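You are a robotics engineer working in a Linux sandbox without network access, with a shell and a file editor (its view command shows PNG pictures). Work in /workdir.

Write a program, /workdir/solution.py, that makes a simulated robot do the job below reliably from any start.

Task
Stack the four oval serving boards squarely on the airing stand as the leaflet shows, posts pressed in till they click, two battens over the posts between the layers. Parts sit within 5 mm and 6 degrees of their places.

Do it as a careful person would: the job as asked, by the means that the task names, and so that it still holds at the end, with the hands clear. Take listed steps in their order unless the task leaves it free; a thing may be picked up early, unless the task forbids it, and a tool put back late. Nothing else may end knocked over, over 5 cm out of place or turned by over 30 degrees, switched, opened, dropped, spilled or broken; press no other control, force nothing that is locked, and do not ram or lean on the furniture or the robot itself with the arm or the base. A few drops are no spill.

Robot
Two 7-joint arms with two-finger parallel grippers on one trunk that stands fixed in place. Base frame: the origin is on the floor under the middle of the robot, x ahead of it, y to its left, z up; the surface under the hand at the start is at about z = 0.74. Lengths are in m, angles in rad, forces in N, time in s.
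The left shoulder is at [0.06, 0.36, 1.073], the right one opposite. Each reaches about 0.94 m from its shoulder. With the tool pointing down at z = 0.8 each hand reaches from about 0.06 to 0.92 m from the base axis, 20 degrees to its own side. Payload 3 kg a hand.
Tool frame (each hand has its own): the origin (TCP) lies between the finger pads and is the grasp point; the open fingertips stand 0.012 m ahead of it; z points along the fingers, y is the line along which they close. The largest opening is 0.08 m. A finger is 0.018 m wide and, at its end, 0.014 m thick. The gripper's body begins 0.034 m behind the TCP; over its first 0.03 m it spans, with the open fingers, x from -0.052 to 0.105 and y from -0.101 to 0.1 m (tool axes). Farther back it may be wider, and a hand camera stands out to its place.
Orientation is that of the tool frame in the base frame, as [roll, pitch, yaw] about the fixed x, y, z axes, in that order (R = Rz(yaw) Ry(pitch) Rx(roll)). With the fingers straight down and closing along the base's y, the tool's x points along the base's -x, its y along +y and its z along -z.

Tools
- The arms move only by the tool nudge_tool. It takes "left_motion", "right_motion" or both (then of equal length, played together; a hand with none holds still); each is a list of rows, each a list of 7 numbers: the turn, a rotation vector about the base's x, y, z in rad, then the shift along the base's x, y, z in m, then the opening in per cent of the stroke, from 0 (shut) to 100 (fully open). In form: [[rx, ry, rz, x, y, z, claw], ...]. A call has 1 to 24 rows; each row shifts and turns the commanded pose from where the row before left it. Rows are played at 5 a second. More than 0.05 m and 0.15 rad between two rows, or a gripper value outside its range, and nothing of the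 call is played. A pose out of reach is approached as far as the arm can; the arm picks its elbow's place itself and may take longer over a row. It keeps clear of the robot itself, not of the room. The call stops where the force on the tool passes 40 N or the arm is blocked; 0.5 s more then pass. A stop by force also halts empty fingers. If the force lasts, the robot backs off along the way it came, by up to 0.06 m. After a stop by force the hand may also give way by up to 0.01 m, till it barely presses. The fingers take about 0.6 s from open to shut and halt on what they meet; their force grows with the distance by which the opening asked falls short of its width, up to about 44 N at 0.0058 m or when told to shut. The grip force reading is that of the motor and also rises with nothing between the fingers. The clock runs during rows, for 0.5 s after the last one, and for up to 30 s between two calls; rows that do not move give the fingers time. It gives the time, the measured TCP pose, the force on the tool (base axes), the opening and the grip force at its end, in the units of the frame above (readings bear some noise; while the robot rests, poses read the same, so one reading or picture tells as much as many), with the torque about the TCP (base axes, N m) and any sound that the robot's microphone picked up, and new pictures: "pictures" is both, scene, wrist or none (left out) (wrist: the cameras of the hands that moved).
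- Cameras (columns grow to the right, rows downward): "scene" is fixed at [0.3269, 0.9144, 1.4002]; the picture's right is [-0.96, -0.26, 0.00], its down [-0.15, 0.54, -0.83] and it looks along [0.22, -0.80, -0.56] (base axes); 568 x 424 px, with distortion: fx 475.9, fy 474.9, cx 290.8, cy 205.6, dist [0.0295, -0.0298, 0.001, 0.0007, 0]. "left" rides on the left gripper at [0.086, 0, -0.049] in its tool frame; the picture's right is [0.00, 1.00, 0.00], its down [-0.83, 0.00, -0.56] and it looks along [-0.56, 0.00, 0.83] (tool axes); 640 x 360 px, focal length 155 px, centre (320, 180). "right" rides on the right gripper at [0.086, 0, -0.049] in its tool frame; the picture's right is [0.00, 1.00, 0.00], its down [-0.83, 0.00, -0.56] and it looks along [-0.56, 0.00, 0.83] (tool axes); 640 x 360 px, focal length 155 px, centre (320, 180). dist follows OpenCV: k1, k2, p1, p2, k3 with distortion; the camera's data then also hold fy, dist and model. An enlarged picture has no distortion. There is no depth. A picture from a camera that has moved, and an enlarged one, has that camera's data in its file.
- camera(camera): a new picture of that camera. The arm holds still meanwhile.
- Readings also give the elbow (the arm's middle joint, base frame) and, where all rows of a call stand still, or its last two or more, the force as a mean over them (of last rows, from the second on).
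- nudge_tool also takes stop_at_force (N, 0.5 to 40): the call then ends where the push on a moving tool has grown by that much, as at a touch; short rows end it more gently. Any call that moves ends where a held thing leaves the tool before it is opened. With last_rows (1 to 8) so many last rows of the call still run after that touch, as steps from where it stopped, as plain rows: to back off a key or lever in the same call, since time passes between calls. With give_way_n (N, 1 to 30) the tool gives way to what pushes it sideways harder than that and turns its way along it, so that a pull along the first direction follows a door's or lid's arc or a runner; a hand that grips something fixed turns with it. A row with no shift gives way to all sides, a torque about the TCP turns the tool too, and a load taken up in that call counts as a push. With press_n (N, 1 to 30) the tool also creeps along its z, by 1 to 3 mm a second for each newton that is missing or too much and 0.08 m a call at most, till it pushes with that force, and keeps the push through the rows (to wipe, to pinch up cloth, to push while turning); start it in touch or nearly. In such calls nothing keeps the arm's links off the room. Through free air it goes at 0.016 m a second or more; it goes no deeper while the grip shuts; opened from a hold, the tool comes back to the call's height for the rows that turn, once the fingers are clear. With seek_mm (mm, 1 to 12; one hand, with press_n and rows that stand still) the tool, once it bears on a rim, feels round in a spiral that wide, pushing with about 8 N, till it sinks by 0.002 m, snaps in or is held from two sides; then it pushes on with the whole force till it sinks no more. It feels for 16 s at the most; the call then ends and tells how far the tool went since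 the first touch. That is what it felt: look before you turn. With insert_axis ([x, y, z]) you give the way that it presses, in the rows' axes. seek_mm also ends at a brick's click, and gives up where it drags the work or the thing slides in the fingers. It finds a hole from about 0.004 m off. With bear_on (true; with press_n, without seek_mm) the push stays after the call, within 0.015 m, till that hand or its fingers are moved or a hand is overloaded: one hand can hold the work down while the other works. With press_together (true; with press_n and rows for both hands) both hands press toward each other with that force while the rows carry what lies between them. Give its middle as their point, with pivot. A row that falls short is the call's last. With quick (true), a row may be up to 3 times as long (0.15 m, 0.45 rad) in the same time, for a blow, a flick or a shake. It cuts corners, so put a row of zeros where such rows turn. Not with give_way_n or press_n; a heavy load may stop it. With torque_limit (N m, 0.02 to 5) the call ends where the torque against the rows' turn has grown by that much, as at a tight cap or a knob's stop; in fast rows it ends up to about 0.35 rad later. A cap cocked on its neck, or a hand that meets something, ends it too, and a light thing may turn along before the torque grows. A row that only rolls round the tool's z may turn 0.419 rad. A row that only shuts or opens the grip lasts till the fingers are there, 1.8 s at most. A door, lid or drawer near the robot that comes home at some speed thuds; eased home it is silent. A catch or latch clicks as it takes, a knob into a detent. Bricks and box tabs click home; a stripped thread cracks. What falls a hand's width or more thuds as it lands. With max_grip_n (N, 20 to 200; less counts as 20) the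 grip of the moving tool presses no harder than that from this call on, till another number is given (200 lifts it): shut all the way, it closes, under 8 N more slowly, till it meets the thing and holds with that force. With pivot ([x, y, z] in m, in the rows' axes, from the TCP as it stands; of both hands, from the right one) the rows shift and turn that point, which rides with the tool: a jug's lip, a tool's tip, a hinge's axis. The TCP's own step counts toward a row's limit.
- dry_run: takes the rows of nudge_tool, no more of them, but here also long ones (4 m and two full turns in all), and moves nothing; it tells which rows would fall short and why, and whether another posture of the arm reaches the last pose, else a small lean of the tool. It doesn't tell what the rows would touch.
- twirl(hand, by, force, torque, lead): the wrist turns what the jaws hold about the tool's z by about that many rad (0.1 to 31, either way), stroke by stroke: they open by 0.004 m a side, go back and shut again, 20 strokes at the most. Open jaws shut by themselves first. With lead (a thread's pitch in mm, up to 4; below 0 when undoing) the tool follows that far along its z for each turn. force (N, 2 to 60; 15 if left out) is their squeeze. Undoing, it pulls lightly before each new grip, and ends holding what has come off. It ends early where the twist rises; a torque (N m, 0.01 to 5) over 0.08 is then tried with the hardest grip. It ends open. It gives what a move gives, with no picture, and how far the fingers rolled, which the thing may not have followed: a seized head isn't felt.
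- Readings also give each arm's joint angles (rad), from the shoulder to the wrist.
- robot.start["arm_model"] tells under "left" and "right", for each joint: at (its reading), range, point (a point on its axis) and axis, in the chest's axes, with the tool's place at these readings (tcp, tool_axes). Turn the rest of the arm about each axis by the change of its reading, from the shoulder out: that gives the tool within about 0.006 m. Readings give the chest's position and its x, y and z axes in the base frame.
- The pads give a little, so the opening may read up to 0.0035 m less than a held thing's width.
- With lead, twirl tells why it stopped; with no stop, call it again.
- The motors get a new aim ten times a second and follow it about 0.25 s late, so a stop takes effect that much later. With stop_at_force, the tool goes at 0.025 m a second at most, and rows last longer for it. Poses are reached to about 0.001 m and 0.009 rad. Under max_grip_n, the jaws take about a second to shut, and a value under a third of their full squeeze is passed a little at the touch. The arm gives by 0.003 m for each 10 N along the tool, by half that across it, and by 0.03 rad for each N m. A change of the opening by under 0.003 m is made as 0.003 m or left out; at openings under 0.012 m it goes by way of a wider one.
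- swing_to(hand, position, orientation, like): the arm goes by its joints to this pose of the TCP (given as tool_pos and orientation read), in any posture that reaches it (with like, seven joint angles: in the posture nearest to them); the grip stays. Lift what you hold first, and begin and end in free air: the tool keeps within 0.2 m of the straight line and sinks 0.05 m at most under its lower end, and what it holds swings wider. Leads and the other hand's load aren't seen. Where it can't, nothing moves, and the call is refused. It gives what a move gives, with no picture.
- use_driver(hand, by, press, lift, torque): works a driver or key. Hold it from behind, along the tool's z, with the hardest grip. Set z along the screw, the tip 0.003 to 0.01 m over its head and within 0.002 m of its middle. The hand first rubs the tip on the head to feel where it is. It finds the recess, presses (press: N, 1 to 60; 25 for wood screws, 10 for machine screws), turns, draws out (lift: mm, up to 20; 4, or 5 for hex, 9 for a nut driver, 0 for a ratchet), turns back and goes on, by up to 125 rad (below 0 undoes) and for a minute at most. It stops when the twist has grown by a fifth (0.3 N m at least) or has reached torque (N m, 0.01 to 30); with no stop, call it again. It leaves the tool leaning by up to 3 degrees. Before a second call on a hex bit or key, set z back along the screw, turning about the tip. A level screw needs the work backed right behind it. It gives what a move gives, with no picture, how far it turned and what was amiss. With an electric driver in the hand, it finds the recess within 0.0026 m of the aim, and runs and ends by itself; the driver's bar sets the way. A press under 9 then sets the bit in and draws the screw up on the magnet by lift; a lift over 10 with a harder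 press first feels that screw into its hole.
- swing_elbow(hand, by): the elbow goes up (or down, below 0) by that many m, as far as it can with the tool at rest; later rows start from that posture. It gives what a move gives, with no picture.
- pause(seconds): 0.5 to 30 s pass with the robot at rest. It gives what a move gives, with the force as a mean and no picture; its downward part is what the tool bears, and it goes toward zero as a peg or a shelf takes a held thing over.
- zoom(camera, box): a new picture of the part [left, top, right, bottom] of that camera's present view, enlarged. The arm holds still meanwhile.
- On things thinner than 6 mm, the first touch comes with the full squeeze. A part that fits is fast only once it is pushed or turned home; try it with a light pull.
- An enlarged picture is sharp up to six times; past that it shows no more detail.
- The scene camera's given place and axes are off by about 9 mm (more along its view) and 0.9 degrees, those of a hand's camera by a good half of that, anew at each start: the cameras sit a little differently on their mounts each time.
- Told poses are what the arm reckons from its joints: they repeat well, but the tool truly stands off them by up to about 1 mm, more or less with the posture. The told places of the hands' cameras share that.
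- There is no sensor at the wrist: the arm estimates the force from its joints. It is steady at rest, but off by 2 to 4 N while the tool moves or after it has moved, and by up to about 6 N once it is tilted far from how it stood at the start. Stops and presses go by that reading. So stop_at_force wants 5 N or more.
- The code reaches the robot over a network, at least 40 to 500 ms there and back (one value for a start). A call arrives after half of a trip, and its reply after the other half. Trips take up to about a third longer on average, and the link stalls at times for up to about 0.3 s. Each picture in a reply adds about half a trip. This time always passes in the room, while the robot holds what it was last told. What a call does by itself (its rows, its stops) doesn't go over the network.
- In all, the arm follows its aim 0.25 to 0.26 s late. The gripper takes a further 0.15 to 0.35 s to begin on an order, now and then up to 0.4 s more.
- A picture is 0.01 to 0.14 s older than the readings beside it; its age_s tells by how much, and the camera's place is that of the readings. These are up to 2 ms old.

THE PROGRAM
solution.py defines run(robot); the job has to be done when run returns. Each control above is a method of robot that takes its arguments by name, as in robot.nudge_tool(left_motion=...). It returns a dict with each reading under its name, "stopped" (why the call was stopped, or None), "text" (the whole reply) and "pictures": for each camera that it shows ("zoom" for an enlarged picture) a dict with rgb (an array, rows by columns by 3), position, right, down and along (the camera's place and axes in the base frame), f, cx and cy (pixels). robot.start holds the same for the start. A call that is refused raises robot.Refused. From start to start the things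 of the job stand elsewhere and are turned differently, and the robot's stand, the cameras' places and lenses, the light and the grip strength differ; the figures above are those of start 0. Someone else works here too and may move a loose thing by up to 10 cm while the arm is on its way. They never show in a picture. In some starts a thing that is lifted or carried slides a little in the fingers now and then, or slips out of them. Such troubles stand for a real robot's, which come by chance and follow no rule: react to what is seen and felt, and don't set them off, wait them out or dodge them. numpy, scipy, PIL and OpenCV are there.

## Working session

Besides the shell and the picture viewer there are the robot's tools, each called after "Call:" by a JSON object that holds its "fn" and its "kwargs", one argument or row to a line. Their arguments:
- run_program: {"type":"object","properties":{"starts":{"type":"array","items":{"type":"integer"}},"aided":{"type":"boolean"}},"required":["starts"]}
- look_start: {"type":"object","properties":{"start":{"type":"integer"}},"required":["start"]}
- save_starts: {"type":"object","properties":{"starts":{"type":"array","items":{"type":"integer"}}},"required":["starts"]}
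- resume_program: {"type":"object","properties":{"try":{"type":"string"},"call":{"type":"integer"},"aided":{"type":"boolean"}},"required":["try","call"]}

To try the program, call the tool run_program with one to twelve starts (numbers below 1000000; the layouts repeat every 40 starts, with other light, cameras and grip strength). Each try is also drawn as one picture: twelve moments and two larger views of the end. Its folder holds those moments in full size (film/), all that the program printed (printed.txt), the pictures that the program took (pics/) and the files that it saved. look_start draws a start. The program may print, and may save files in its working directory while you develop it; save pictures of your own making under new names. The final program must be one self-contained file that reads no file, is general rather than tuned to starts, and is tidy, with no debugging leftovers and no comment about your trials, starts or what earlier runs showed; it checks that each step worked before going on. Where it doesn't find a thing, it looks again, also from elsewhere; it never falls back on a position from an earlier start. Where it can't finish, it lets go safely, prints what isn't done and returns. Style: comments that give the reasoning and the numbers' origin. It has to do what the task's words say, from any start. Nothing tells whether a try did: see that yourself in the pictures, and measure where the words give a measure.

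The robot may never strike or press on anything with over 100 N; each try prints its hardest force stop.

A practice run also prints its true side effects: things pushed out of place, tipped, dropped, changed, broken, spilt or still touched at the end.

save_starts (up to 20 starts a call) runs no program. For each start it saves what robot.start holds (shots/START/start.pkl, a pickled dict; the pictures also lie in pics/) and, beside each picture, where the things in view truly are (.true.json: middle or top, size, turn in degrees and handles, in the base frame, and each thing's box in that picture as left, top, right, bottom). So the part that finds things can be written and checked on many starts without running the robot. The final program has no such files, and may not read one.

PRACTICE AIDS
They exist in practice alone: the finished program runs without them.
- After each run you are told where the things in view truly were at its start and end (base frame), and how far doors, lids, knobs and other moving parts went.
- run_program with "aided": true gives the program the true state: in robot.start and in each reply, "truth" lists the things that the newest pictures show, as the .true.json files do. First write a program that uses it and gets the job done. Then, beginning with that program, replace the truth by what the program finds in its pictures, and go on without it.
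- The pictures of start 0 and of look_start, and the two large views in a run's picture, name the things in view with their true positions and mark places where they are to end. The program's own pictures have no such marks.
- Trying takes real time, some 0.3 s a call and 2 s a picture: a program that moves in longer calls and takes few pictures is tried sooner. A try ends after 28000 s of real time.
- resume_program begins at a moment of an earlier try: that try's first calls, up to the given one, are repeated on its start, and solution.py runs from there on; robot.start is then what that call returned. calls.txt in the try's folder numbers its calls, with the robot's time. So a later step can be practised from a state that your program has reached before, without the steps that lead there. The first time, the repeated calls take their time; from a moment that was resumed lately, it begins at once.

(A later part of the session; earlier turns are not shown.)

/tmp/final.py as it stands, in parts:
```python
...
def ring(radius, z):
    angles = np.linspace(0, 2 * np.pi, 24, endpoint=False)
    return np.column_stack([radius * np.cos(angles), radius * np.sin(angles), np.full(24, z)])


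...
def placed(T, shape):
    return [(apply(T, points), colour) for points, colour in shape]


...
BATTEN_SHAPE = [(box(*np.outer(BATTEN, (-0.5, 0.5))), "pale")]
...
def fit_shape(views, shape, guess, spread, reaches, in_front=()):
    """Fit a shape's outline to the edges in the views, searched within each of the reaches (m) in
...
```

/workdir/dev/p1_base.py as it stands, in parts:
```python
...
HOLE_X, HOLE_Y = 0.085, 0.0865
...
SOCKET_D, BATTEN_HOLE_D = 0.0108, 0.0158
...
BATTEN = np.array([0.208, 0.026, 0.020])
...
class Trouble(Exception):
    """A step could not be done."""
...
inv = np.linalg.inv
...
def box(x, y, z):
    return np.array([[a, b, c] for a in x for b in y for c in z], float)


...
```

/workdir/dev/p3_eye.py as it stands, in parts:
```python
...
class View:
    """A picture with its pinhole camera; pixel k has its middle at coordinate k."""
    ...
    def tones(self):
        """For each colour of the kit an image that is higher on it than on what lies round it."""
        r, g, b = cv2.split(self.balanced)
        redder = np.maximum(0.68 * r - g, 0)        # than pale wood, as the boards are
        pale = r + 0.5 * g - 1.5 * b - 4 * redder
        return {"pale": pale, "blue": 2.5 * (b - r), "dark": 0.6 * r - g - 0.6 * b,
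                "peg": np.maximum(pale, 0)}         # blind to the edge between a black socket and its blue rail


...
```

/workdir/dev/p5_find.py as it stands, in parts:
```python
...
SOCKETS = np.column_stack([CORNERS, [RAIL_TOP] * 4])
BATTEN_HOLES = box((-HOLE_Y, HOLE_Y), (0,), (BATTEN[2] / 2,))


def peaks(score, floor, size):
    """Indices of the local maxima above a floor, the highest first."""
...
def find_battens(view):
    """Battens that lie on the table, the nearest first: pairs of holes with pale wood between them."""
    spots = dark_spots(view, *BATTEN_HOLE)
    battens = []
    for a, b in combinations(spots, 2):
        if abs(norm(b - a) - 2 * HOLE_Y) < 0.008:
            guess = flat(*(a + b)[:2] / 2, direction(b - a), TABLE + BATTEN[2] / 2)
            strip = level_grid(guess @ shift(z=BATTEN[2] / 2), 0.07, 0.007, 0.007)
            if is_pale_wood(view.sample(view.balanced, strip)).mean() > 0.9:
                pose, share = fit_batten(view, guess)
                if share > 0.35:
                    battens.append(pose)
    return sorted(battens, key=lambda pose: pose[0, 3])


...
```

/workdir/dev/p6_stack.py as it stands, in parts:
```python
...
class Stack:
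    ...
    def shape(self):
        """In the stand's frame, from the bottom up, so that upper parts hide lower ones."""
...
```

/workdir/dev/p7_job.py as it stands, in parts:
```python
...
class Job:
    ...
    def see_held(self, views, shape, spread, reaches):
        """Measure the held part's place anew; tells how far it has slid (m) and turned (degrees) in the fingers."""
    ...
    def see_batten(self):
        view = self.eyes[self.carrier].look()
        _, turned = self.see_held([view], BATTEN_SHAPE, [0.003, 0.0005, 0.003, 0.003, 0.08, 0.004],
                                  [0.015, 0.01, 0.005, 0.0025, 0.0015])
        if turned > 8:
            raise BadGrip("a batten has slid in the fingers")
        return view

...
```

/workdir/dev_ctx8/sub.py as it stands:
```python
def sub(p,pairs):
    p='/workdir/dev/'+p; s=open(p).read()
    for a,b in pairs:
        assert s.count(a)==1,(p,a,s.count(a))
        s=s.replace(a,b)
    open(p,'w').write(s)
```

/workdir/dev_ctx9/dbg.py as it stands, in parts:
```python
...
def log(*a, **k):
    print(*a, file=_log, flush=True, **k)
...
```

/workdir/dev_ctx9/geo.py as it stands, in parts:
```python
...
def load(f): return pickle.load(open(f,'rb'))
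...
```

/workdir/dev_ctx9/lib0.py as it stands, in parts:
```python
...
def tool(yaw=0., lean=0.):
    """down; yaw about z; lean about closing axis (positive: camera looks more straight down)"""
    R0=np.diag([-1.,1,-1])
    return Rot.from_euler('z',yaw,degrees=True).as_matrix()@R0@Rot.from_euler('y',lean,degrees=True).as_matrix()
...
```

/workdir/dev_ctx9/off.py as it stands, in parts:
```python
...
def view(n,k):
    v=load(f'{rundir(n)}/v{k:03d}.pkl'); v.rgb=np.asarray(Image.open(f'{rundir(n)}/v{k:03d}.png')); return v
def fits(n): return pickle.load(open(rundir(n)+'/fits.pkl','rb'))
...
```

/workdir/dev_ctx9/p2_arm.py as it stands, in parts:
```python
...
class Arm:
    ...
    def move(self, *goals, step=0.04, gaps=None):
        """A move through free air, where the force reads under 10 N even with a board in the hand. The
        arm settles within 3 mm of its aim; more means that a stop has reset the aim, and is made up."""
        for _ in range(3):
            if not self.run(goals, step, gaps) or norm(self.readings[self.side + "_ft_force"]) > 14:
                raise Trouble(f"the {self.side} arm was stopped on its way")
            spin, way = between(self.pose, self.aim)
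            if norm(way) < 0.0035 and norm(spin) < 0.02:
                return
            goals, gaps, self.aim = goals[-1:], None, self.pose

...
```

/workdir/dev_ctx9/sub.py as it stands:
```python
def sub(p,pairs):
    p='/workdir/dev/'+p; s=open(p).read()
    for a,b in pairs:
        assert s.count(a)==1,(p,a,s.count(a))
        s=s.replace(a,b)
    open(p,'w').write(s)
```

```bash
cd /workdir && grep -c "does not go over" runs/0[23]*/printed.txt | grep -v ":0"; echo; cat runs/03[0138]_*/printed.txt | sed 's/^[a-z ]*[0-9]*: //' | sort | uniq -c | sort -rn; cat dev/sf.py | head -40
```

```text
runs/026_start39/printed.txt:1
runs/038_start75/printed.txt:2

     10 the right arm was stopped on its way
     10 a batten is no longer where it was
      8 no post was found
      8 a board cannot be set square
      7 a post is no longer where it was
      4 the left arm was stopped on its way
      3 the hand met something on the way down
      3 a post has slid in the fingers
      3 a board has slid in the fingers
      2 no batten was found
      2 a batten does not go over its posts
      2 Not done: post 4, finding the battens, board 1, squaring board 1, batten 1, seating batten 1, batten 2, seating batten 2, board 2, squaring board 2, batten 3, seating batten 3, batten 4, seating batten 4, board 3, squaring board 3, batten 5, seating batten 5, batten 6, seating batten 6, board 4, squaring board 4
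      1 the socket is not to be seen
      1 a board is no longer where it was
      1 Not done: squaring board 1, batten 1, seating batten 1, batten 2, seating batten 2, board 2, squaring board 2, batten 3, seating batten 3, batten 4, seating batten 4, board 3, squaring board 3, batten 5, seating batten 5, batten 6, seating batten 6, board 4, squaring board 4
# show fits: sf.py run k k k   (v12 = plain view)
exec(open('/workdir/dev/off.py').read())
n=sys.argv[1]; F=None; ims=[]
for a in sys.argv[2:]:
    if a[0]=='v': ims.append(view(n,int(a[1:])).rgb)
    else:
        F=F or fits(n); ims.append(fit_image(n,F[int(a)]))
show(ims,2 if len(ims)>1 else 1)
```

```bash
cd /workdir && grep -h "see_held<see_batten<put_batten" runs/03[0138]_*/log.txt | sed 's/.*share //; s/ at .*//' | tr -d '[]d' | awk '{s=sqrt($2*$2+$4*$4); if (s>2 || $6>1.5 || $6<-1.5) print}' | head -30; grep -h "see_held<see_batten<put_batten" runs/03[0138]_*/log.txt | wc -l; echo; grep -h "see_held<see_batten<take_batten" runs/03[0138]_*/log.txt | sed 's/.*share //; s/ at .*//' | tr -d '[]d' | awk '{s=sqrt($2*$2+$4*$4); if (s>3 || $6>2 || $6<-2) print}' | head -30
```

```text
0.98  0.5 0.2 0.6 -0.  -4.9  0.1
0.91  0.4 0.1 0.6 0.  3.2 0.1
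0.94  -0.4  0.   1.3  0.  -3.  -0.1
0.91  1.3 0.4 0.  0.  3.1 0. 
0.91   1.3 -0.1  0.5 -0.  3. -0.
0.92  0.4 0.3 0.2 -0.   2.7 -0.1
1.00  -1.3 -0.1  3.4 -0.  -1.3 -0. 
0.88  -0.5  0.4  2.4  0.   0.1 -0.2
0.97  0.6 0.1 2.5 -0.   0.8 -0.1
0.92   0.6  0.7 -0.5  0.   2.9 -0.1
1.00   0.3 -0.6  2.2 -0.   0.2  0.1
0.91  -1.4 -0.6 -0.5  0.  -4.4 -0.1
0.89   0.7 -0.1  0.6 0.  2.2 0.2
0.93  -0.2  0.3  1.2 0.  2.9 0.2
0.91   0.6 -0.5  0.8 0.  2.2 0.1
0.98  -0.6  0.   2.6 -0.  -1.2  0.3
0.98  0.  0.6 0.3 0.  2.6 0. 
0.89  0.4 0.2 0.9 -0.   3.1  0. 
0.98  0.1 0.5 0.8  0.   2.8 -0. 
0.94  0.2 0.3 1.9  0.   2.  -0.1
0.98  -0.5  0.4  0.9  0.   1.7 -0.1
0.85  -0.2 -0.7  2.4 -0.   0.9  0.1
0.98   0.6 -0.1  2.9 -0.   1.4  0. 
0.85  -1.3 -0.4  1.1 -0.   2.4  0. 
0.98  -0.4  0.4  3.  -0.   0.9 -0. 
1.00  -0.1 -0.2  2.7 -0.  -1.2 -0.1
0.84  -3.1  0.1  1.1 -0.   2.9 -0.3
0.90  1.  0.9 0.9  0.   2.3 -0. 
0.92  -0.5  0.2  1.5  0.   2.1 -0. 
0.96  0.6 0.2 2.6 -0.   1.  -0.2
272

0.96   1.   0.9 -1.4 -0.   2.5 -0.2
1.00  -0.2 -0.5 -0.9  0.  -2.9 -0.2
```

```bash
cd /workdir && python3 dev/sf.py 038_start75 210 211 214 215 && python3 -c "
from PIL import Image; im=Image.open('/tmp/a.png'); print(im.size)"
```

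```text
Traceback (most recent call last):
  File "/workdir/dev/sf.py", line 7, in <module>
    F=F or fits(n); ims.append(fit_image(n,F[int(a)]))
           ~~~~^^^
  File "<string>", line 31, in fits
  File "<string>", line 28, in rundir
ValueError: invalid literal for int() with base 10: '038_start75'
```

View /tmp/a.png

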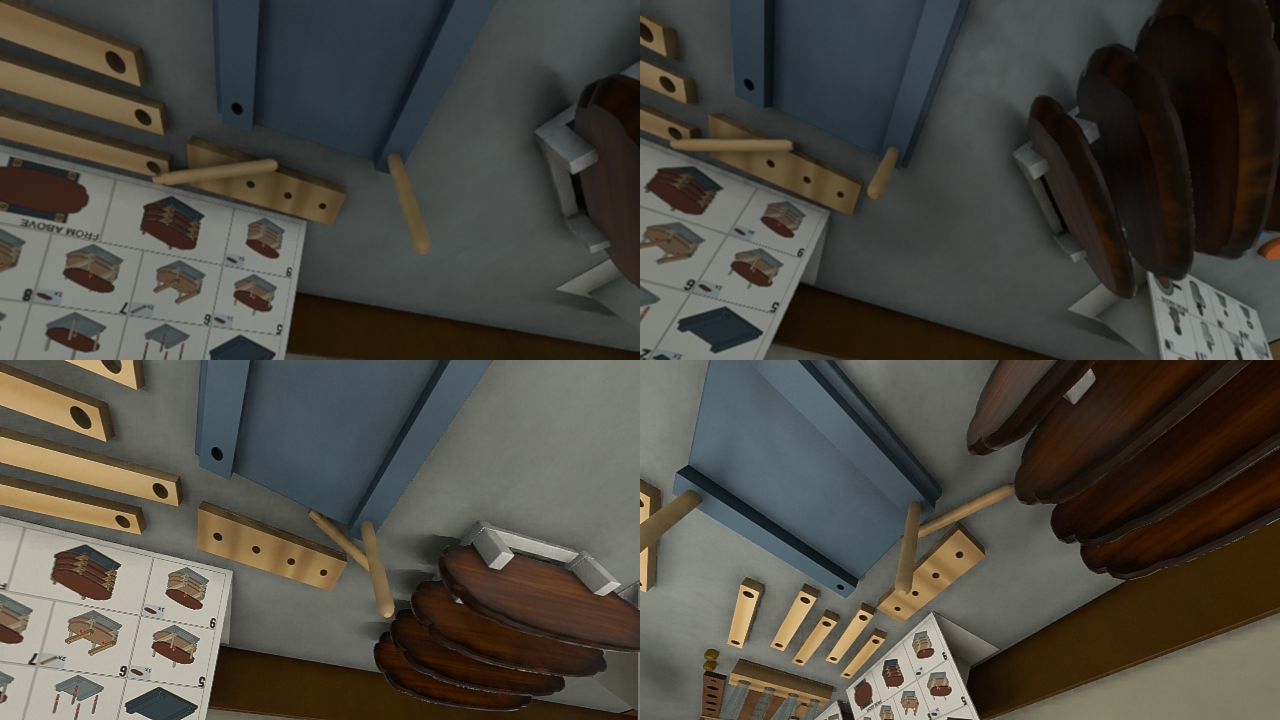

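```bash
cd /workdir && python3 dev/sf.py 38.75 210 211 214 215 && echo ok
```

```text
ok
```

View /tmp/a.png

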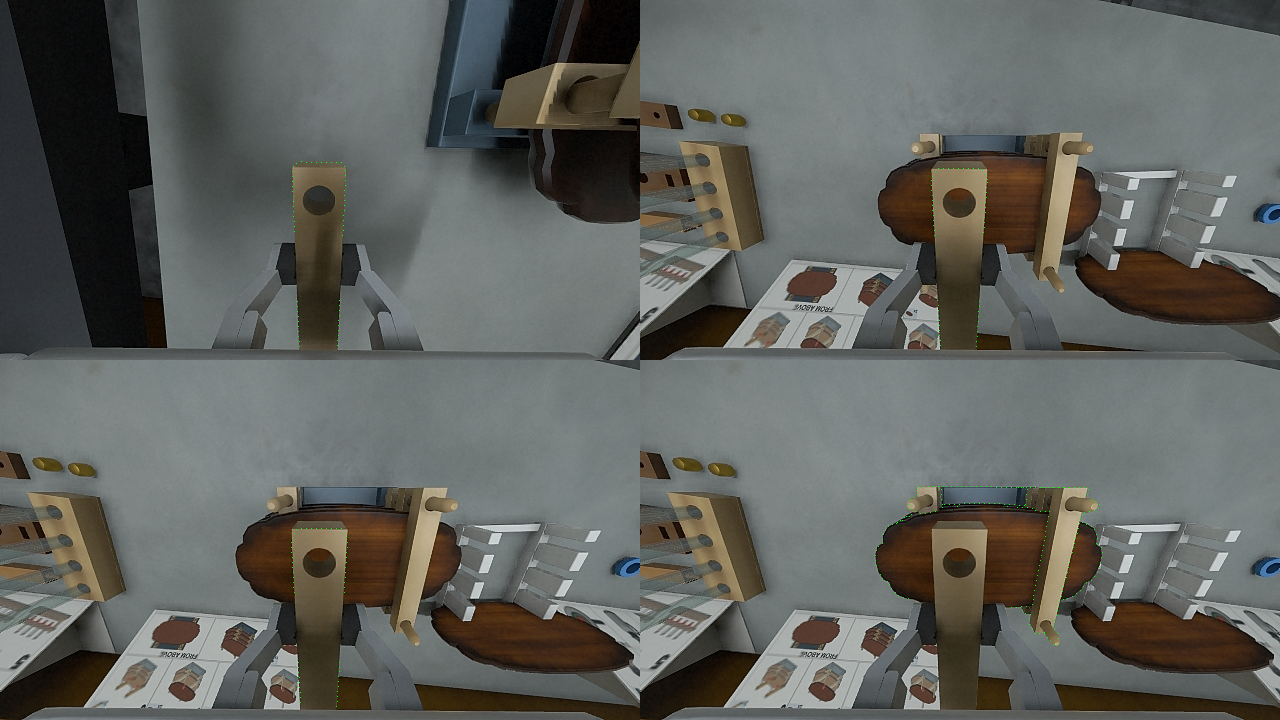

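```bash
cd /workdir && cat dev/off.py | head -50; cat > /tmp/t30.py <<'E'
exec(open('/workdir/dev/off.py').read())
import glob,re
from functools import cached_property
_t=View.tones.func
def tones(self):
    t=_t(self); t['hole']=-t['pale']; return t
View.tones=cached_property(tones); View.tones.__set_name__(View,'tones')
HELD=BATTEN_SHAPE+[(ring(BATTEN_HOLE_D/2,0)+h,'hole') for h in BATTEN_HOLES]
C=BATTEN_SHAPE[0][0]
def local_of(shape):
    P=shape[0][0]; A=np.linalg.lstsq(np.c_[C,np.ones(8)],P,rcond=None)[0]
    T=np.eye(4); T[:3]=A.T; return T
def refit(v,held,shape,spread,reaches):
    pivot=v.tool@held; pivot[:3,3]=v.tool[:3,3]
    local=inv(pivot)@v.tool@held
    pose,share=fit_shape([v],placed(local,shape),pivot,spread,reaches)
    return inv(v.tool)@pose@local,share
def d(a,b):
    D=inv(a)@b; return np.r_[D[:3,3]*1000,Rotation.from_matrix(D[:3,:3]).as_rotvec(degrees=True)]
out=[]
for rd in sorted(glob.glob('/workdir/runs/03[38]_start*')):
    n=rd.split('/')[-1]; n=f"{int(n[:3])}.{n.split('start')[1]}"
    F=fits(n); helds=None
    for l in open(rd+'/log.txt'):
        m=re.match(r'\s+FIT (\d+) \[(\d+)\] see_held<see_batten<(\w+)',l)
        if not m: continue
        f=F[int(m[1])]; v=view(n,int(m[2]))
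        if m[3]=='take_batten':
            h0=inv(v.tool)@f['guess']@local_of(f['shape']); helds=[h0,h0]
        new=[refit(v,h,s,f['spread'],f['reaches']) for h,s in zip(helds,(BATTEN_SHAPE,HELD))]
        out.append((n,int(m[1]),m[3],d(helds[0],new[0][0]),d(helds[1],new[1][0]),new[0][1],new[1][1],d(h0,new[0][0]),d(h0,new[1][0])))
        helds=[x[0] for x in new]
import pickle; pickle.dump(out,open('/tmp/t30.pkl','wb'))
for who in ('take_batten','put_batten'):
    for k,name in ((3,'old'),(4,'new'),(7,'old from grip'),(8,'new from grip')):
        a=np.array([o[k] for o in out if o[2]==who]); print(who,name,len(a),'mean',a.mean(0).round(2),'sd',a.std(0).round(2),'max',np.abs(a).max(0).round(1))
    print('shares',np.percentile([o[5] for o in out if o[2]==who],[0,5,50]).round(2),np.percentile([o[6] for o in out if o[2]==who],[0,5,50]).round(2))
E
python3 /tmp/t30.py
```

```text
import pickle,glob,json,sys,time,types
for _p in sorted(glob.glob('/workdir/dev/p[0-9]_*.py')): exec(compile(open(_p).read(),_p,'exec'))
from PIL import Image
np.set_printoptions(precision=4,suppress=True,linewidth=200)
def load(f):
    v=View.__new__(View); v.fingers=[]; d=pickle.load(open(f,'rb')); d.pop('tones',0); d.pop('balanced',0); v.__dict__.update(d); v.size=np.array([640,360]); return v
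def draw(v,shape,k=1,gamma=1):
    im=cv2.resize((255*(v.rgb/255.)**gamma).astype(np.uint8),None,fx=k,fy=k,interpolation=cv2.INTER_CUBIC)
    P,N,C=outline(v,shape+v.fingers)
    for u in v.project(P): cv2.circle(im,tuple(np.round((u+.5)*k-.5).astype(int)),0 if k==1 else 1,(0,255,0),-1)
    return im
def show(ims,n,f='/tmp/a.png'):
    H=max(i.shape[0] for i in ims); W=max(i.shape[1] for i in ims)
    m=np.zeros((H*((len(ims)+n-1)//n),W*n,3),np.uint8)
    for k,i in enumerate(ims): m[k//n*H:k//n*H+i.shape[0],k%n*W:k%n*W+i.shape[1]]=i if i.ndim==3 else i[...,None]
    Image.fromarray(m).save(f)
def start(s): return pickle.load(open(f'/workdir/shots/{s}/start.pkl','rb'))
def start_view(s,side):
    S=start(s); e=Eye(Arm(None,side,S),S['pictures'][side]); v=View(S['pictures'][side],e); e.learn_grey(v); return v
def truth(s):
    T={}
    for c in ['scene','left','right']:
        for t in json.load(open(f'/workdir/shots/{s}/pics/000_{c}.true.json'))['things']: T[(t['name'],tuple(t['centre']))]=t
    o={}
    for k in sorted(T): o.setdefault(k[0],[]).append(T[k])
    return o
exec(open('/workdir/dev/chain.py').read())
def rundir(n): return glob.glob("/workdir/runs/%03d_start%s" % (int(str(n).split(".")[0]), (str(n).split(".")+["*"])[1]))[0]
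def view(n,k):
    v=load(f'{rundir(n)}/v{k:03d}.pkl'); v.rgb=np.asarray(Image.open(f'{rundir(n)}/v{k:03d}.png')); return v
def fits(n): return pickle.load(open(rundir(n)+'/fits.pkl','rb'))
def fit_image(n,f,which=-1):
    v=view(n,f['views'][which]); return draw(v,placed(f['pose'],f['shape'])+hiders(f['in_front']),gamma=.8)
take_batten old 145 mean [ 0.07  0.04 -1.14 -0.    0.27 -0.02] sd [0.47 0.61 0.75 0.   0.81 0.23] max [1.8 2.  3.3 0.  2.9 0.6]
take_batten new 145 mean [ 0.02  0.04 -0.59 -0.    0.03 -0.03] sd [0.44 0.62 0.59 0.   0.42 0.22] max [1.9 2.  2.9 0.  2.6 0.5]
take_batten old from grip 145 mean [ 0.07  0.04 -1.14 -0.    0.27 -0.02] sd [0.47 0.61 0.75 0.   0.81 0.23] max [1.8 2.  3.3 0.  2.9 0.6]
take_batten new from grip 145 mean [ 0.02  0.04 -0.59 -0.    0.03 -0.03] sd [0.44 0.62 0.59 0.   0.42 0.22] max [1.9 2.  2.9 0.  2.6 0.5]
shares [0.7  0.89 1.  ] [0.79 0.92 1.  ]
put_batten old 146 mean [-0.04 -0.    0.01  0.    0.8  -0.01] sd [0.7  0.12 1.34 0.   1.81 0.1 ] max [3.7 0.4 5.6 0.  7.1 0.4]
put_batten new 146 mean [-0.18 -0.    0.23  0.    0.51 -0.01] sd [0.56 0.13 1.46 0.   1.64 0.09] max [1.6 0.3 4.5 0.  6.1 0.3]
put_batten old from grip 146 mean [ 0.07  0.04 -1.16  0.    1.13 -0.03] sd [0.92 0.61 1.56 0.01 2.47 0.26] max [3.6 2.  7.1 0.  8.  0.6]
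put_batten new from grip 146 mean [-0.19  0.04 -0.39 -0.    0.59 -0.03] sd [0.73 0.62 1.56 0.01 1.8  0.25] max [2.4 2.  5.7 0.  6.6 0.6]
shares [0.78 0.86 0.96] [0.69 0.84 0.96]
```

```bash
cd /workdir && python3 - <<'E'
import pickle,numpy as np
np.set_printoptions(precision=1,suppress=True,linewidth=200)
o=pickle.load(open('/tmp/t30.pkl','rb'))
for r in o:
    if r[0]=='38.75' and r[1]>=210: print(r[:3],r[7],r[8],round(r[5],2),round(r[6],2))
print()
for r in o:
    if r[2]=='put_batten' and (abs(r[7][0])>2 or abs(r[8][0])>1.7 or abs(r[7][4])>5.5 or abs(r[8][4])>4): print(r[:3],r[7],r[8],round(r[5],2),round(r[6],2))
E
```

```text
('38.75', 210, 'take_batten') [-0.2 -0.6 -0.1 -0.   0.8  0.1] [-0.3 -0.6  0.2 -0.   0.4  0.1] 1.0 1.0
('38.75', 211, 'put_batten') [ 3.5 -0.4 -3.5 -0.   5.1  0.1] [-1.3 -0.4 -2.7 -0.   4.6  0.1] 0.89 0.97
('38.75', 214, 'put_batten') [ 3.5 -0.2 -3.2  0.   4.9  0.2] [-1.4 -0.2 -2.6  0.   4.6  0.2] 0.95 1.0
('38.75', 217, 'put_batten') [ 3.6 -0.1 -3.2  0.   4.9  0.3] [-1.4 -0.1 -2.6  0.   4.6  0.3] 0.91 1.0

('33.59', 74, 'put_batten') [-0.8  0.7 -5.2  0.   6.7  0.1] [-0.9  0.7 -4.9  0.   6.2  0.1] 0.93 0.95
('33.59', 230, 'put_batten') [-1.7  0.6 -5.2  0.   6.5  0. ] [-1.7  0.5 -4.8  0.   5.8 -0. ] 0.96 0.96
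('33.68', 68, 'put_batten') [ 2.4  0.1  0.5 -0.   0.2  0. ] [ 2.4  0.1  0.5 -0.   0.1  0. ] 0.92 0.96
('38.75', 64, 'put_batten') [-1.7 -0.6 -0.2 -0.   1.2  0.3] [-1.7 -0.6 -0.2 -0.   1.2  0.3] 0.98 0.97
('38.75', 193, 'put_batten') [ 1.4  0.  -3.3 -0.  -4.8  0.2] [ 1.5  0.  -3.2 -0.  -4.5  0.2] 1.0 1.0
('38.75', 211, 'put_batten') [ 3.5 -0.4 -3.5 -0.   5.1  0.1] [-1.3 -0.4 -2.7 -0.   4.6  0.1] 0.89 0.97
('38.75', 214, 'put_batten') [ 3.5 -0.2 -3.2  0.   4.9  0.2] [-1.4 -0.2 -2.6  0.   4.6  0.2] 0.95 1.0
('38.75', 217, 'put_batten') [ 3.6 -0.1 -3.2  0.   4.9  0.3] [-1.4 -0.1 -2.6  0.   4.6  0.3] 0.91 1.0
('38.79', 148, 'put_batten') [-1.1 -1.5 -4.5 -0.   5.7  0.1] [-1.2 -1.5 -4.1 -0.   4.7  0.2] 0.89 0.91
('38.81', 65, 'put_batten') [-0.6 -0.3 -7.  -0.   7.1 -0.2] [-0.6  0.2 -1.9 -0.   2.6  0. ] 0.98 0.81
('38.81', 119, 'put_batten') [-0.1  0.4 -4.9  0.   6.3  0.1] [-0.3  0.3 -3.5  0.   4.6  0. ] 0.96 0.97
('38.81', 146, 'put_batten') [ 1.1 -1.2 -7.1 -0.  -8.   0.2] [ 1.1 -0.9 -5.7 -0.  -6.6  0.1] 1.0 0.97
```

```bash
cd /workdir && python3 - <<'E'
exec(open('/workdir/dev/sub.py').read())
sub('p3_eye.py',[
('''        return {"pale": pale, "blue": 2.5 * (b - r), "dark": 0.6 * r - g - 0.6 * b,
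''','''        return {"pale": pale, "hole": -pale, "blue": 2.5 * (b - r), "dark": 0.6 * r - g - 0.6 * b,
''')])
sub('p5_find.py',[
('''BATTEN_HOLES = box((-HOLE_Y, HOLE_Y), (0,), (BATTEN[2] / 2,))
''','''BATTEN_HOLES = box((-HOLE_Y, HOLE_Y), (0,), (BATTEN[2] / 2,))
# Seen from the hand, a batten's end shows two edges 5 mm apart, but the rim of its hole only one.
HELD_BATTEN_SHAPE = BATTEN_SHAPE + [(ring(BATTEN_HOLE_D / 2, 0) + hole, "hole") for hole in BATTEN_HOLES]
''')])
sub('p7_job.py',[
('''        _, turned = self.see_held([view], BATTEN_SHAPE, [''','''        _, turned = self.see_held([view], HELD_BATTEN_SHAPE, [''')])
sub('p2_arm.py',[
('''                raise Trouble(f"the {self.side} arm was stopped on its way")
''','''                raise Trouble(f"the {self.side} arm did not get through ({self.readings['stopped'] or 'fell short'})")
''')])
E
grep -B22 "TROUBLE" runs/038_start85/log.txt | sed 's/ q \[[^]]*\]//' | cut -c1-180;  grep -A60 "TROUBLE" runs/038_start85/log.txt | grep "fit_batten<find_battens\|look_again" | cut -c1-180 | head -12
```

```text
671.1 l 2 move<push<square_board p [0.4437, 0.1285, 0.8746] F [-2.8, 0.1, -0.2] op 0.0799 
672.4 l 3 move<rise<push p [0.4434, 0.1289, 0.9895] F [0.7, -2.2, 1.3] op 0.0799 
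677.5 l 22 move<travel<go_over p [0.6257, 0.2006, 1.0913] F [-0.4, -0.3, -0.8] op 0.0799 
   LOOK 68 left see_top_board<square_board zoom 1.4
   FIT 111 [68] fit<refit<see_top_board share 0.82 d [-0.1 -0.   0. ] [ 0.  0. -0.] at [0.582 0.154 0.74 ] -79.8
   FIT 112 [68] fit<refit<see_top_board share 0.59 d [0.  0.1 0. ] [ 0.  0. -0.] at [0.5821 0.154  0.74  ] -79.8
   FIT 113 [68] see_top_board<square_board share 0.95 d [-0.2  1.3 -0.9] [-0.   0.  -1.1] at [0.5833 0.1544 0.8661] -81.0
STEP batten 5
678.8 l 1 park<use<look_for_battens p [0.6257, 0.2005, 1.0914] F [-0.4, -0.4, -1.0] op 0.0799 
681.7 l SWING park<use<look_for_battens p [0.3799, 0.54, 1.1194] miss 0.6 op 0.0799 
685.2 r 14 move<travel<go_over p [0.6633, -0.1612, 1.0657] F [-0.2, -1.9, -0.4] op 0.0 
   LOOK 69 right look_for_battens<take_batten<add zoom 1.4
   FIT 114 [69] fit_batten<find_battens<look_for_battens share 0.54 d [ 0.1 -1.6  0. ] [ 0.   0.  -0.1] at [ 0.7506 -0.1656  0.75  ] 92.5
   FIT 115 [69] fit_batten<find_battens<look_for_battens share 0.34 d [-0.1 -2.9  0. ] [0.  0.  1.4] at [ 0.7974 -0.1699  0.75  ] 91.4
691.4 r 24 move<travel<lift_batten p [0.7516, -0.2092, 0.8623] F [0.1, -0.8, -1.4] op 0.0401 
692.4 r 1 move<travel<lift_batten p [0.7513, -0.2089, 0.8198] F [0.6, -0.2, -2.2] op 0.0401 
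   LOOK 70 right look_again<lift_batten<take_batten zoom 1.0
   FIT 116 [70] fit_batten<<genexpr><look_again share 0.99 d [-0.2  0.4  0. ] [ 0.   0.  -0.2] at [ 0.7502 -0.1658  0.75  ] 92.3
   FIT 117 [70] fit_batten<<genexpr><look_again share 0.53 d [-0.1 -2.5  0. ] [ 0.   0.  -0.3] at [ 0.7532 -0.1656  0.75  ] 92.2
695.4 r 9 feel<feel_down<close_on 7 p [0.7504, -0.2097, 0.7944] F [0.1, -2.2, -1.0] op 0.0401 
698.0 r 12 feel<feel_down<close_on 7 p [0.7509, -0.2094, 0.7737] F [-0.1, -1.6, 0.1] op 0.0401 ['stopped in row 10 (right hand): touch']
699.3 r 5 feel<feel_down<close_on 7 p [0.7508, -0.2099, 0.7736] F [-0.8, -1.5, -1.3] op 0.0401 ['stopped in row 3 (right hand): touch']
TROUBLE the hand met something on the way down feel_down<close_on<lift_batten
   FIT 120 [72] fit_batten<find_battens<flat_battens share 0.53 d [-1.6  0.5  0. ] [0. 0. 0.] at [ 0.796  -0.1716  0.75  ] 90.0
   FIT 121 [72] fit_batten<find_battens<flat_battens share 0.50 d [-2.3 -0.9  0. ] [0.  0.  0.5] at [ 0.751  -0.1683  0.75  ] 92.5
   FIT 122 [73] fit_batten<find_battens<flat_battens share 0.98 d [ 0.4 -1.1  0. ] [ 0.   0.  -0.4] at [ 0.7501 -0.1657  0.75  ] 92.2
   FIT 123 [73] fit_batten<find_battens<flat_battens share 0.75 d [-0.4 -0.8  0. ] [ 0.   0.  -0.4] at [ 0.7962 -0.1695  0.75  ] 90.2
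   FIT 124 [74] fit_batten<find_battens<flat_battens share 0.85 d [-0.5  1.1  0. ] [ 0.   0.  -0.4] at [ 0.7501 -0.1658  0.75  ] -87.7
   FIT 125 [74] fit_batten<find_battens<flat_battens share 0.63 d [-0.8 -0.1  0. ] [ 0.   0.  -0.5] at [ 0.7953 -0.1696  0.75  ] -89.8
   FIT 126 [75] fit_batten<find_battens<flat_battens share 0.58 d [0.6 0.5 0. ] [ 0.   0.  -0.1] at [ 0.7485 -0.1658  0.75  ] 92.5
   FIT 127 [75] fit_batten<find_battens<flat_battens share 1.00 d [-0.7  0.9  0. ] [0.  0.  0.2] at [ 0.7954 -0.1697  0.75  ] -89.8
   FIT 128 [76] fit_batten<find_battens<look_for_battens share 0.46 d [-0.2 -1.7  0. ] [0.  0.  0.1] at [ 0.7508 -0.1656  0.75  ] 92.7
   FIT 129 [76] fit_batten<find_battens<look_for_battens share 0.53 d [-0.  -0.1  0. ] [0.  0.  0.9] at [ 0.7955 -0.1695  0.75  ] 90.2
   LOOK 77 right look_again<lift_batten<take_batten zoom 1.0
   FIT 130 [77] fit_batten<<genexpr><look_again share 1.00 d [-0.6  0.3  0. ] [ 0.   0.  -0.5] at [ 0.7505 -0.1662  0.75  ] 92.3
```

```bash
cd /workdir && grep -H "fit_batten<find_battens<look_for_battens" runs/03[0138]_*/log.txt | sed 's/runs.//; s/.log.txt://; s/fit_batten<find_battens<look_for_battens//' | awk '{for(i=1;i<=NF;i++) if($i=="share" && $(i+1)<0.45) print}' | cut -c1-150 | head -30; grep -h "fit_batten<find_battens<look_for_battens" runs/03[0138]_*/log.txt | wc -l; python3 dev/sf.py 38.85 114 115 v69 122
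```

```text
030_start40   FIT 39 [33]  share 0.43 d [0.7 0.9 0. ] [0.  0.  0.3] at [ 0.5426 -0.2276  0.75  ] -78.9
030_start43   FIT 41 [31]  share 0.37 d [0.5 0.2 0. ] [0.  0.  0.2] at [ 0.6235 -0.189   0.75  ] 85.6
030_start43   FIT 58 [44]  share 0.37 d [0.2 0.2 0. ] [ 0.   0.  -0.6] at [ 0.6205 -0.1889  0.75  ] 85.5
030_start43   FIT 68 [48]  share 0.40 d [ 0.5 -0.1  0. ] [ 0.   0.  -0.5] at [ 0.6208 -0.1889  0.75  ] 85.6
030_start43   FIT 86 [56]  share 0.30 d [0.1 0.1 0. ] [ 0.   0.  -0.2] at [ 0.6206 -0.1891  0.75  ] 85.9
030_start43   FIT 95 [60]  share 0.43 d [ 0.5 -0.   0. ] [0.  0.  0.4] at [ 0.6198 -0.189   0.75  ] 85.8
030_start47   FIT 37 [29]  share 0.41 d [0.8 0.5 0. ] [ 0.   0.  -0.2] at [ 0.5117 -0.2511  0.75  ] -77.5
030_start48   FIT 131 [80]  share 0.40 d [-0.5  0.7  0. ] [0. 0. 0.] at [ 0.7922 -0.1085  0.75  ] -90.6
031_start52   FIT 174 [94]  share 0.44 d [-1.   0.2  0. ] [ 0.   0.  -0.2] at [ 0.7295 -0.1583  0.75  ] -90.2
031_start54   FIT 52 [37]  share 0.41 d [2.2 0.2 0. ] [0.  0.  0.7] at [ 0.4024 -0.025   0.75  ] 86.1
031_start55   FIT 41 [29]  share 0.44 d [-1.  -0.5  0. ] [0.  0.  0.2] at [ 0.7427 -0.2092  0.75  ] 92.1
031_start56   FIT 38 [29]  share 0.43 d [1.2 0.6 0. ] [ 0.   0.  -0.1] at [ 0.56   -0.1418  0.75  ] -90.1
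031_start56   FIT 40 [29]  share 0.42 d [ 2.7 -0.   0. ] [ 0.  0. -0.] at [ 0.6828 -0.1621  0.75  ] -92.1
031_start56   FIT 119 [72]  share 0.34 d [0.3 0.5 0. ] [0.  0.  0.2] at [ 0.7427 -0.1685  0.75  ] -90.4
031_start57   FIT 42 [34]  share 0.42 d [ 2. -0.  0.] [ 0.   0.  -0.3] at [ 0.6355 -0.212   0.75  ] -89.7
031_start63   FIT 99 [62]  share 0.41 d [-0.7  0.7  0. ] [0.  0.  0.8] at [ 0.7952 -0.1807  0.75  ] -89.2
031_start69   FIT 97 [58]  share 0.42 d [0.9 0.3 0. ] [0.  0.  0.4] at [ 0.7444 -0.1152  0.75  ] -92.9
031_start71   FIT 36 [28]  share 0.41 d [-2.6 -0.7  0. ] [ 0.   0.  -0.3] at [ 0.3947 -0.0735  0.75  ] 56.8
031_start71   FIT 38 [28]  share 0.43 d [ 3.  -0.1  0. ] [0.  0.  0.1] at [ 0.5339 -0.0926  0.75  ] -67.0
031_start71   FIT 54 [41]  share 0.40 d [0.2 0.6 0. ] [ 0.   0.  -0.4] at [ 0.7971 -0.1609  0.75  ] -91.7
031_start86   FIT 100 [59]  share 0.44 d [-0.6  1.6  0. ] [0.  0.  0.7] at [ 0.804  -0.1581  0.75  ] -90.6
031_start91   FIT 269 [96]  share 0.37 d [0.2 0.1 0. ] [0. 0. 0.] at [ 0.7855 -0.1625  0.75  ] 89.4
033_start59   FIT 87 [59]  share 0.44 d [ 0.7 -1.3  0. ] [0.  0.  0.8] at [ 0.7978 -0.1989  0.75  ] 90.8
033_start59   FIT 246 [92]  share 0.42 d [ 0.6 -1.2  0. ] [0. 0. 1.] at [ 0.7976 -0.1987  0.75  ] 91.0
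033_start60   FIT 88 [59]  share 0.10 d [-2.7  1.4  0. ] [0. 0. 3.] at [0.746  0.1069 0.75  ] 78.5
033_start64   FIT 167 [89]  share 0.41 d [ 0.  -0.7  0. ] [0.  0.  0.3] at [ 0.7438 -0.1395  0.75  ] 90.3
033_start67   FIT 100 [65]  share 0.43 d [-0.2 -0.6  0. ] [0.  0.  0.2] at [ 0.7199 -0.1873  0.75  ] 82.4
033_start68   FIT 122 [78]  share 0.42 d [-0.7  0.5  0. ] [ 0.   0.  -0.5] at [ 0.79   -0.1034  0.75  ] -88.5
033_start70   FIT 69 [48]  share 0.44 d [0.2 0.9 0. ] [0.  0.  0.3] at [ 0.7973 -0.2193  0.75  ] -89.7
038_start74   FIT 60 [44]  share 0.36 d [-0.2 -0.4  0. ] [0.  0.  0.1] at [ 0.7395 -0.1322  0.75  ] 88.8
1337
```

View /tmp/a.png

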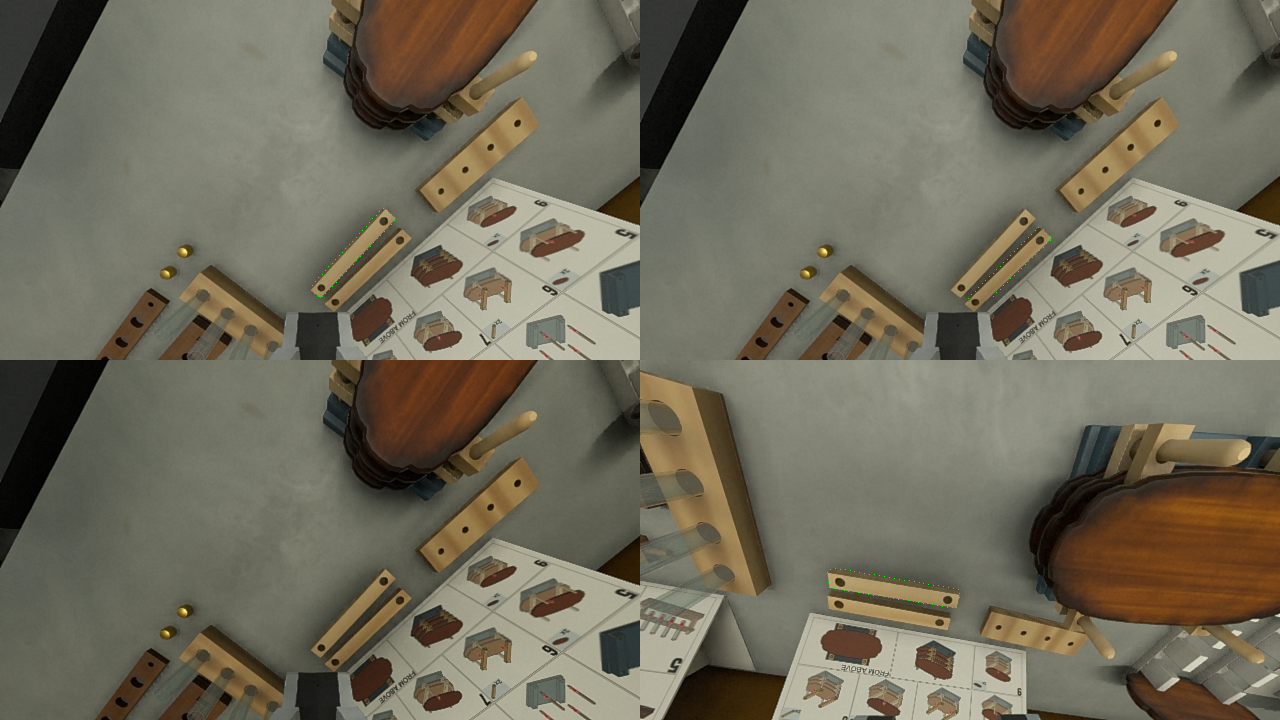

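```bash
cd /workdir && grep -H "fit_batten<find_battens" runs/0[23]*/log.txt | sed 's/runs.//; s/.log.txt://; s/fit_batten<find_battens<//' | awk '{for(i=1;i<=NF;i++) if($i=="share" && $(i+1)<0.31) print}' | cut -c1-150 | head -40; grep -h "fit_batten<find_battens" runs/0[23]*/log.txt | wc -l
```

```text
022_start5   FIT 81 [56] look_for_battens share 0.28 d [-0.3  2.8  0. ] [0.  0.  2.1] at [ 0.7983 -0.1693  0.75  ] -88.6
022_start5   FIT 97 [65] look_for_battens share 0.28 d [0.  1.4 0. ] [0.  0.  0.9] at [ 0.7978 -0.1698  0.75  ] -89.1
026_start39   FIT 72 [52] look_for_battens share 0.30 d [ 0.4 -0.9  0. ] [ 0.   0.  -0.1] at [ 0.7865 -0.0745  0.75  ] 86.6
026_start39   FIT 91 [63] look_for_battens share 0.30 d [ 0.1 -1.   0. ] [0. 0. 0.] at [ 0.7866 -0.0744  0.75  ] 86.8
028_start2   FIT 585 [85] flat_battens share 0.26 d [-0.1 -0.7  0. ] [ 0.   0.  -0.2] at [ 0.6274 -0.1125  0.75  ] 91.1
028_start21   FIT 109 [63] flat_battens share 0.11 d [-1.   1.2  0. ] [ 0.   0.  -0.1] at [0.7249 0.145  0.75  ] -117.3
028_start33   FIT 255 [83] flat_battens share 0.14 d [-0.1  1.7  0. ] [ 0.   0.  -1.4] at [ 0.8178 -0.0675  0.75  ] -109.6
028_start33   FIT 260 [84] flat_battens share 0.11 d [-0.3  0.9  0. ] [ 0.   0.  -0.4] at [ 0.8152 -0.067   0.75  ] 71.3
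028_start33   FIT 430 [94] flat_battens share 0.14 d [ 0.3 -2.1  0. ] [ 0.   0.  -1.3] at [ 0.8183 -0.0679  0.75  ] 70.5
028_start33   FIT 434 [95] flat_battens share 0.16 d [ 0.  -0.6  0. ] [0.  0.  0.1] at [ 0.8178 -0.067   0.75  ] 71.5
028_start33   FIT 582 [106] flat_battens share 0.16 d [-0.1 -0.4  0. ] [0.  0.  0.7] at [ 0.8175 -0.0672  0.75  ] 72.0
029_start2   FIT 215 [66] look_for_battens share 0.08 d [-8.6  4.3  0. ] [0.  0.  0.8] at [0.7708 0.1539 0.75  ] -100.9
029_start2   FIT 223 [70] look_for_battens share 0.11 d [-6.5  5.3  0. ] [ 0.   0.  -0.2] at [0.7734 0.1505 0.75  ] -101.7
029_start2   FIT 246 [77] flat_battens share 0.00 d [-0.  0.  0.] [ 0.  0. -0.] at [0.7323 0.0004 0.75  ] 18.0
029_start2   FIT 362 [83] flat_battens share 0.00 d [-0.  0.  0.] [0. 0. 0.] at [0.7323 0.0003 0.75  ] 18.0
029_start2   FIT 478 [89] flat_battens share 0.00 d [0. 0. 0.] [ 0.  0. -0.] at [0.7323 0.0003 0.75  ] -162.0
029_start2   FIT 709 [101] flat_battens share 0.00 d [0. 0. 0.] [ 0.  0. -0.] at [0.7323 0.0002 0.75  ] 18.0
029_start2   FIT 824 [107] flat_battens share 0.14 d [ 2.3 -2.   0. ] [ 0.   0.  -1.9] at [0.7601 0.2136 0.75  ] 106.1
029_start2   FIT 836 [110] look_for_battens share 0.11 d [-7.9  5.5  0. ] [ 0.   0.  -1.4] at [0.7719 0.1517 0.75  ] -103.0
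029_start2   FIT 861 [118] look_for_battens share 0.09 d [-9.3  4.4  0. ] [ 0.   0.  -0.8] at [0.7721 0.1547 0.75  ] -103.2
029_start2   FIT 878 [129] look_for_battens share 0.17 d [-9.1  4.5  0. ] [0. 0. 4.] at [0.7722 0.155  0.75  ] -98.2
029_start2   FIT 886 [132] look_for_battens share 0.11 d [-9.8  3.4  0. ] [0.  0.  2.4] at [0.7722 0.155  0.75  ] -99.2
029_start2   FIT 893 [136] look_for_battens share 0.12 d [-0.1  3.9  0. ] [0.  0.  1.8] at [0.7697 0.1457 0.75  ] -100.6
030_start43   FIT 86 [56] look_for_battens share 0.30 d [0.1 0.1 0. ] [ 0.   0.  -0.2] at [ 0.6206 -0.1891  0.75  ] 85.9
033_start60   FIT 88 [59] look_for_battens share 0.10 d [-2.7  1.4  0. ] [0. 0. 3.] at [0.746  0.1069 0.75  ] 78.5
038_start85   FIT 96 [60] look_for_battens share 0.26 d [0.1 2.3 0. ] [0.  0.  1.1] at [ 0.7968 -0.1695  0.75  ] -88.9
3985
```

```bash
cd /workdir && python3 - <<'E'
exec(open('/workdir/dev/sub.py').read())
sub('p5_find.py',[
('''                if share > 0.35:
                    battens.append(pose)
''','''                if share > 0.22:    # the holes are the main evidence; a shaded side face hardly shows
                    battens.append(pose)
''')])
E
grep -H "^board\|^squaring" runs/0[23]*/printed.txt | sed 's/runs.//; s/.printed.txt//' | sort | uniq -c | cut -c1-140; echo; grep -H "held thing left" runs/0[23]*/log.txt | grep -i "board" | cut -c1-200 | head; echo; grep -h "held thing left" runs/02[0-26]*/log.txt runs/03[0138]*/log.txt | awk '{print $4}' | sort | uniq -c
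```

```text
      2 021_start3:board 4: a board has slid in the fingers
      1 021_start6:board 1: a board does not go down between the posts
      1 022_start20:board 3: a board is no longer where it was
      6 022_start23:squaring board 1: there is no room for the hand
      1 022_start25:board 2: a board does not go down between the posts
      2 022_start25:board 2: a board has slid in the fingers
      2 022_start25:board 2: a part is not to be seen in the fingers
      1 022_start25:board 2: the fingers met something on the way down
      1 027_start28:board 1: the left arm was stopped on its way
      1 027_start28:board 2: the left arm was stopped on its way
      8 030_start46:squaring board 1: a board cannot be set square
      1 030_start48:board 4: a board has slid in the fingers
      1 032_start28:board 1: the left arm was stopped on its way
      1 033_start59:board 3: a board is no longer where it was
      2 038_start83:board 4: a board has slid in the fingers


     13 move<lift_batten<take_batten
      1 move<lift_post<take_post
      7 move<travel<put_batten
      1 move<travel<put_down
      3 move<travel<put_post
```

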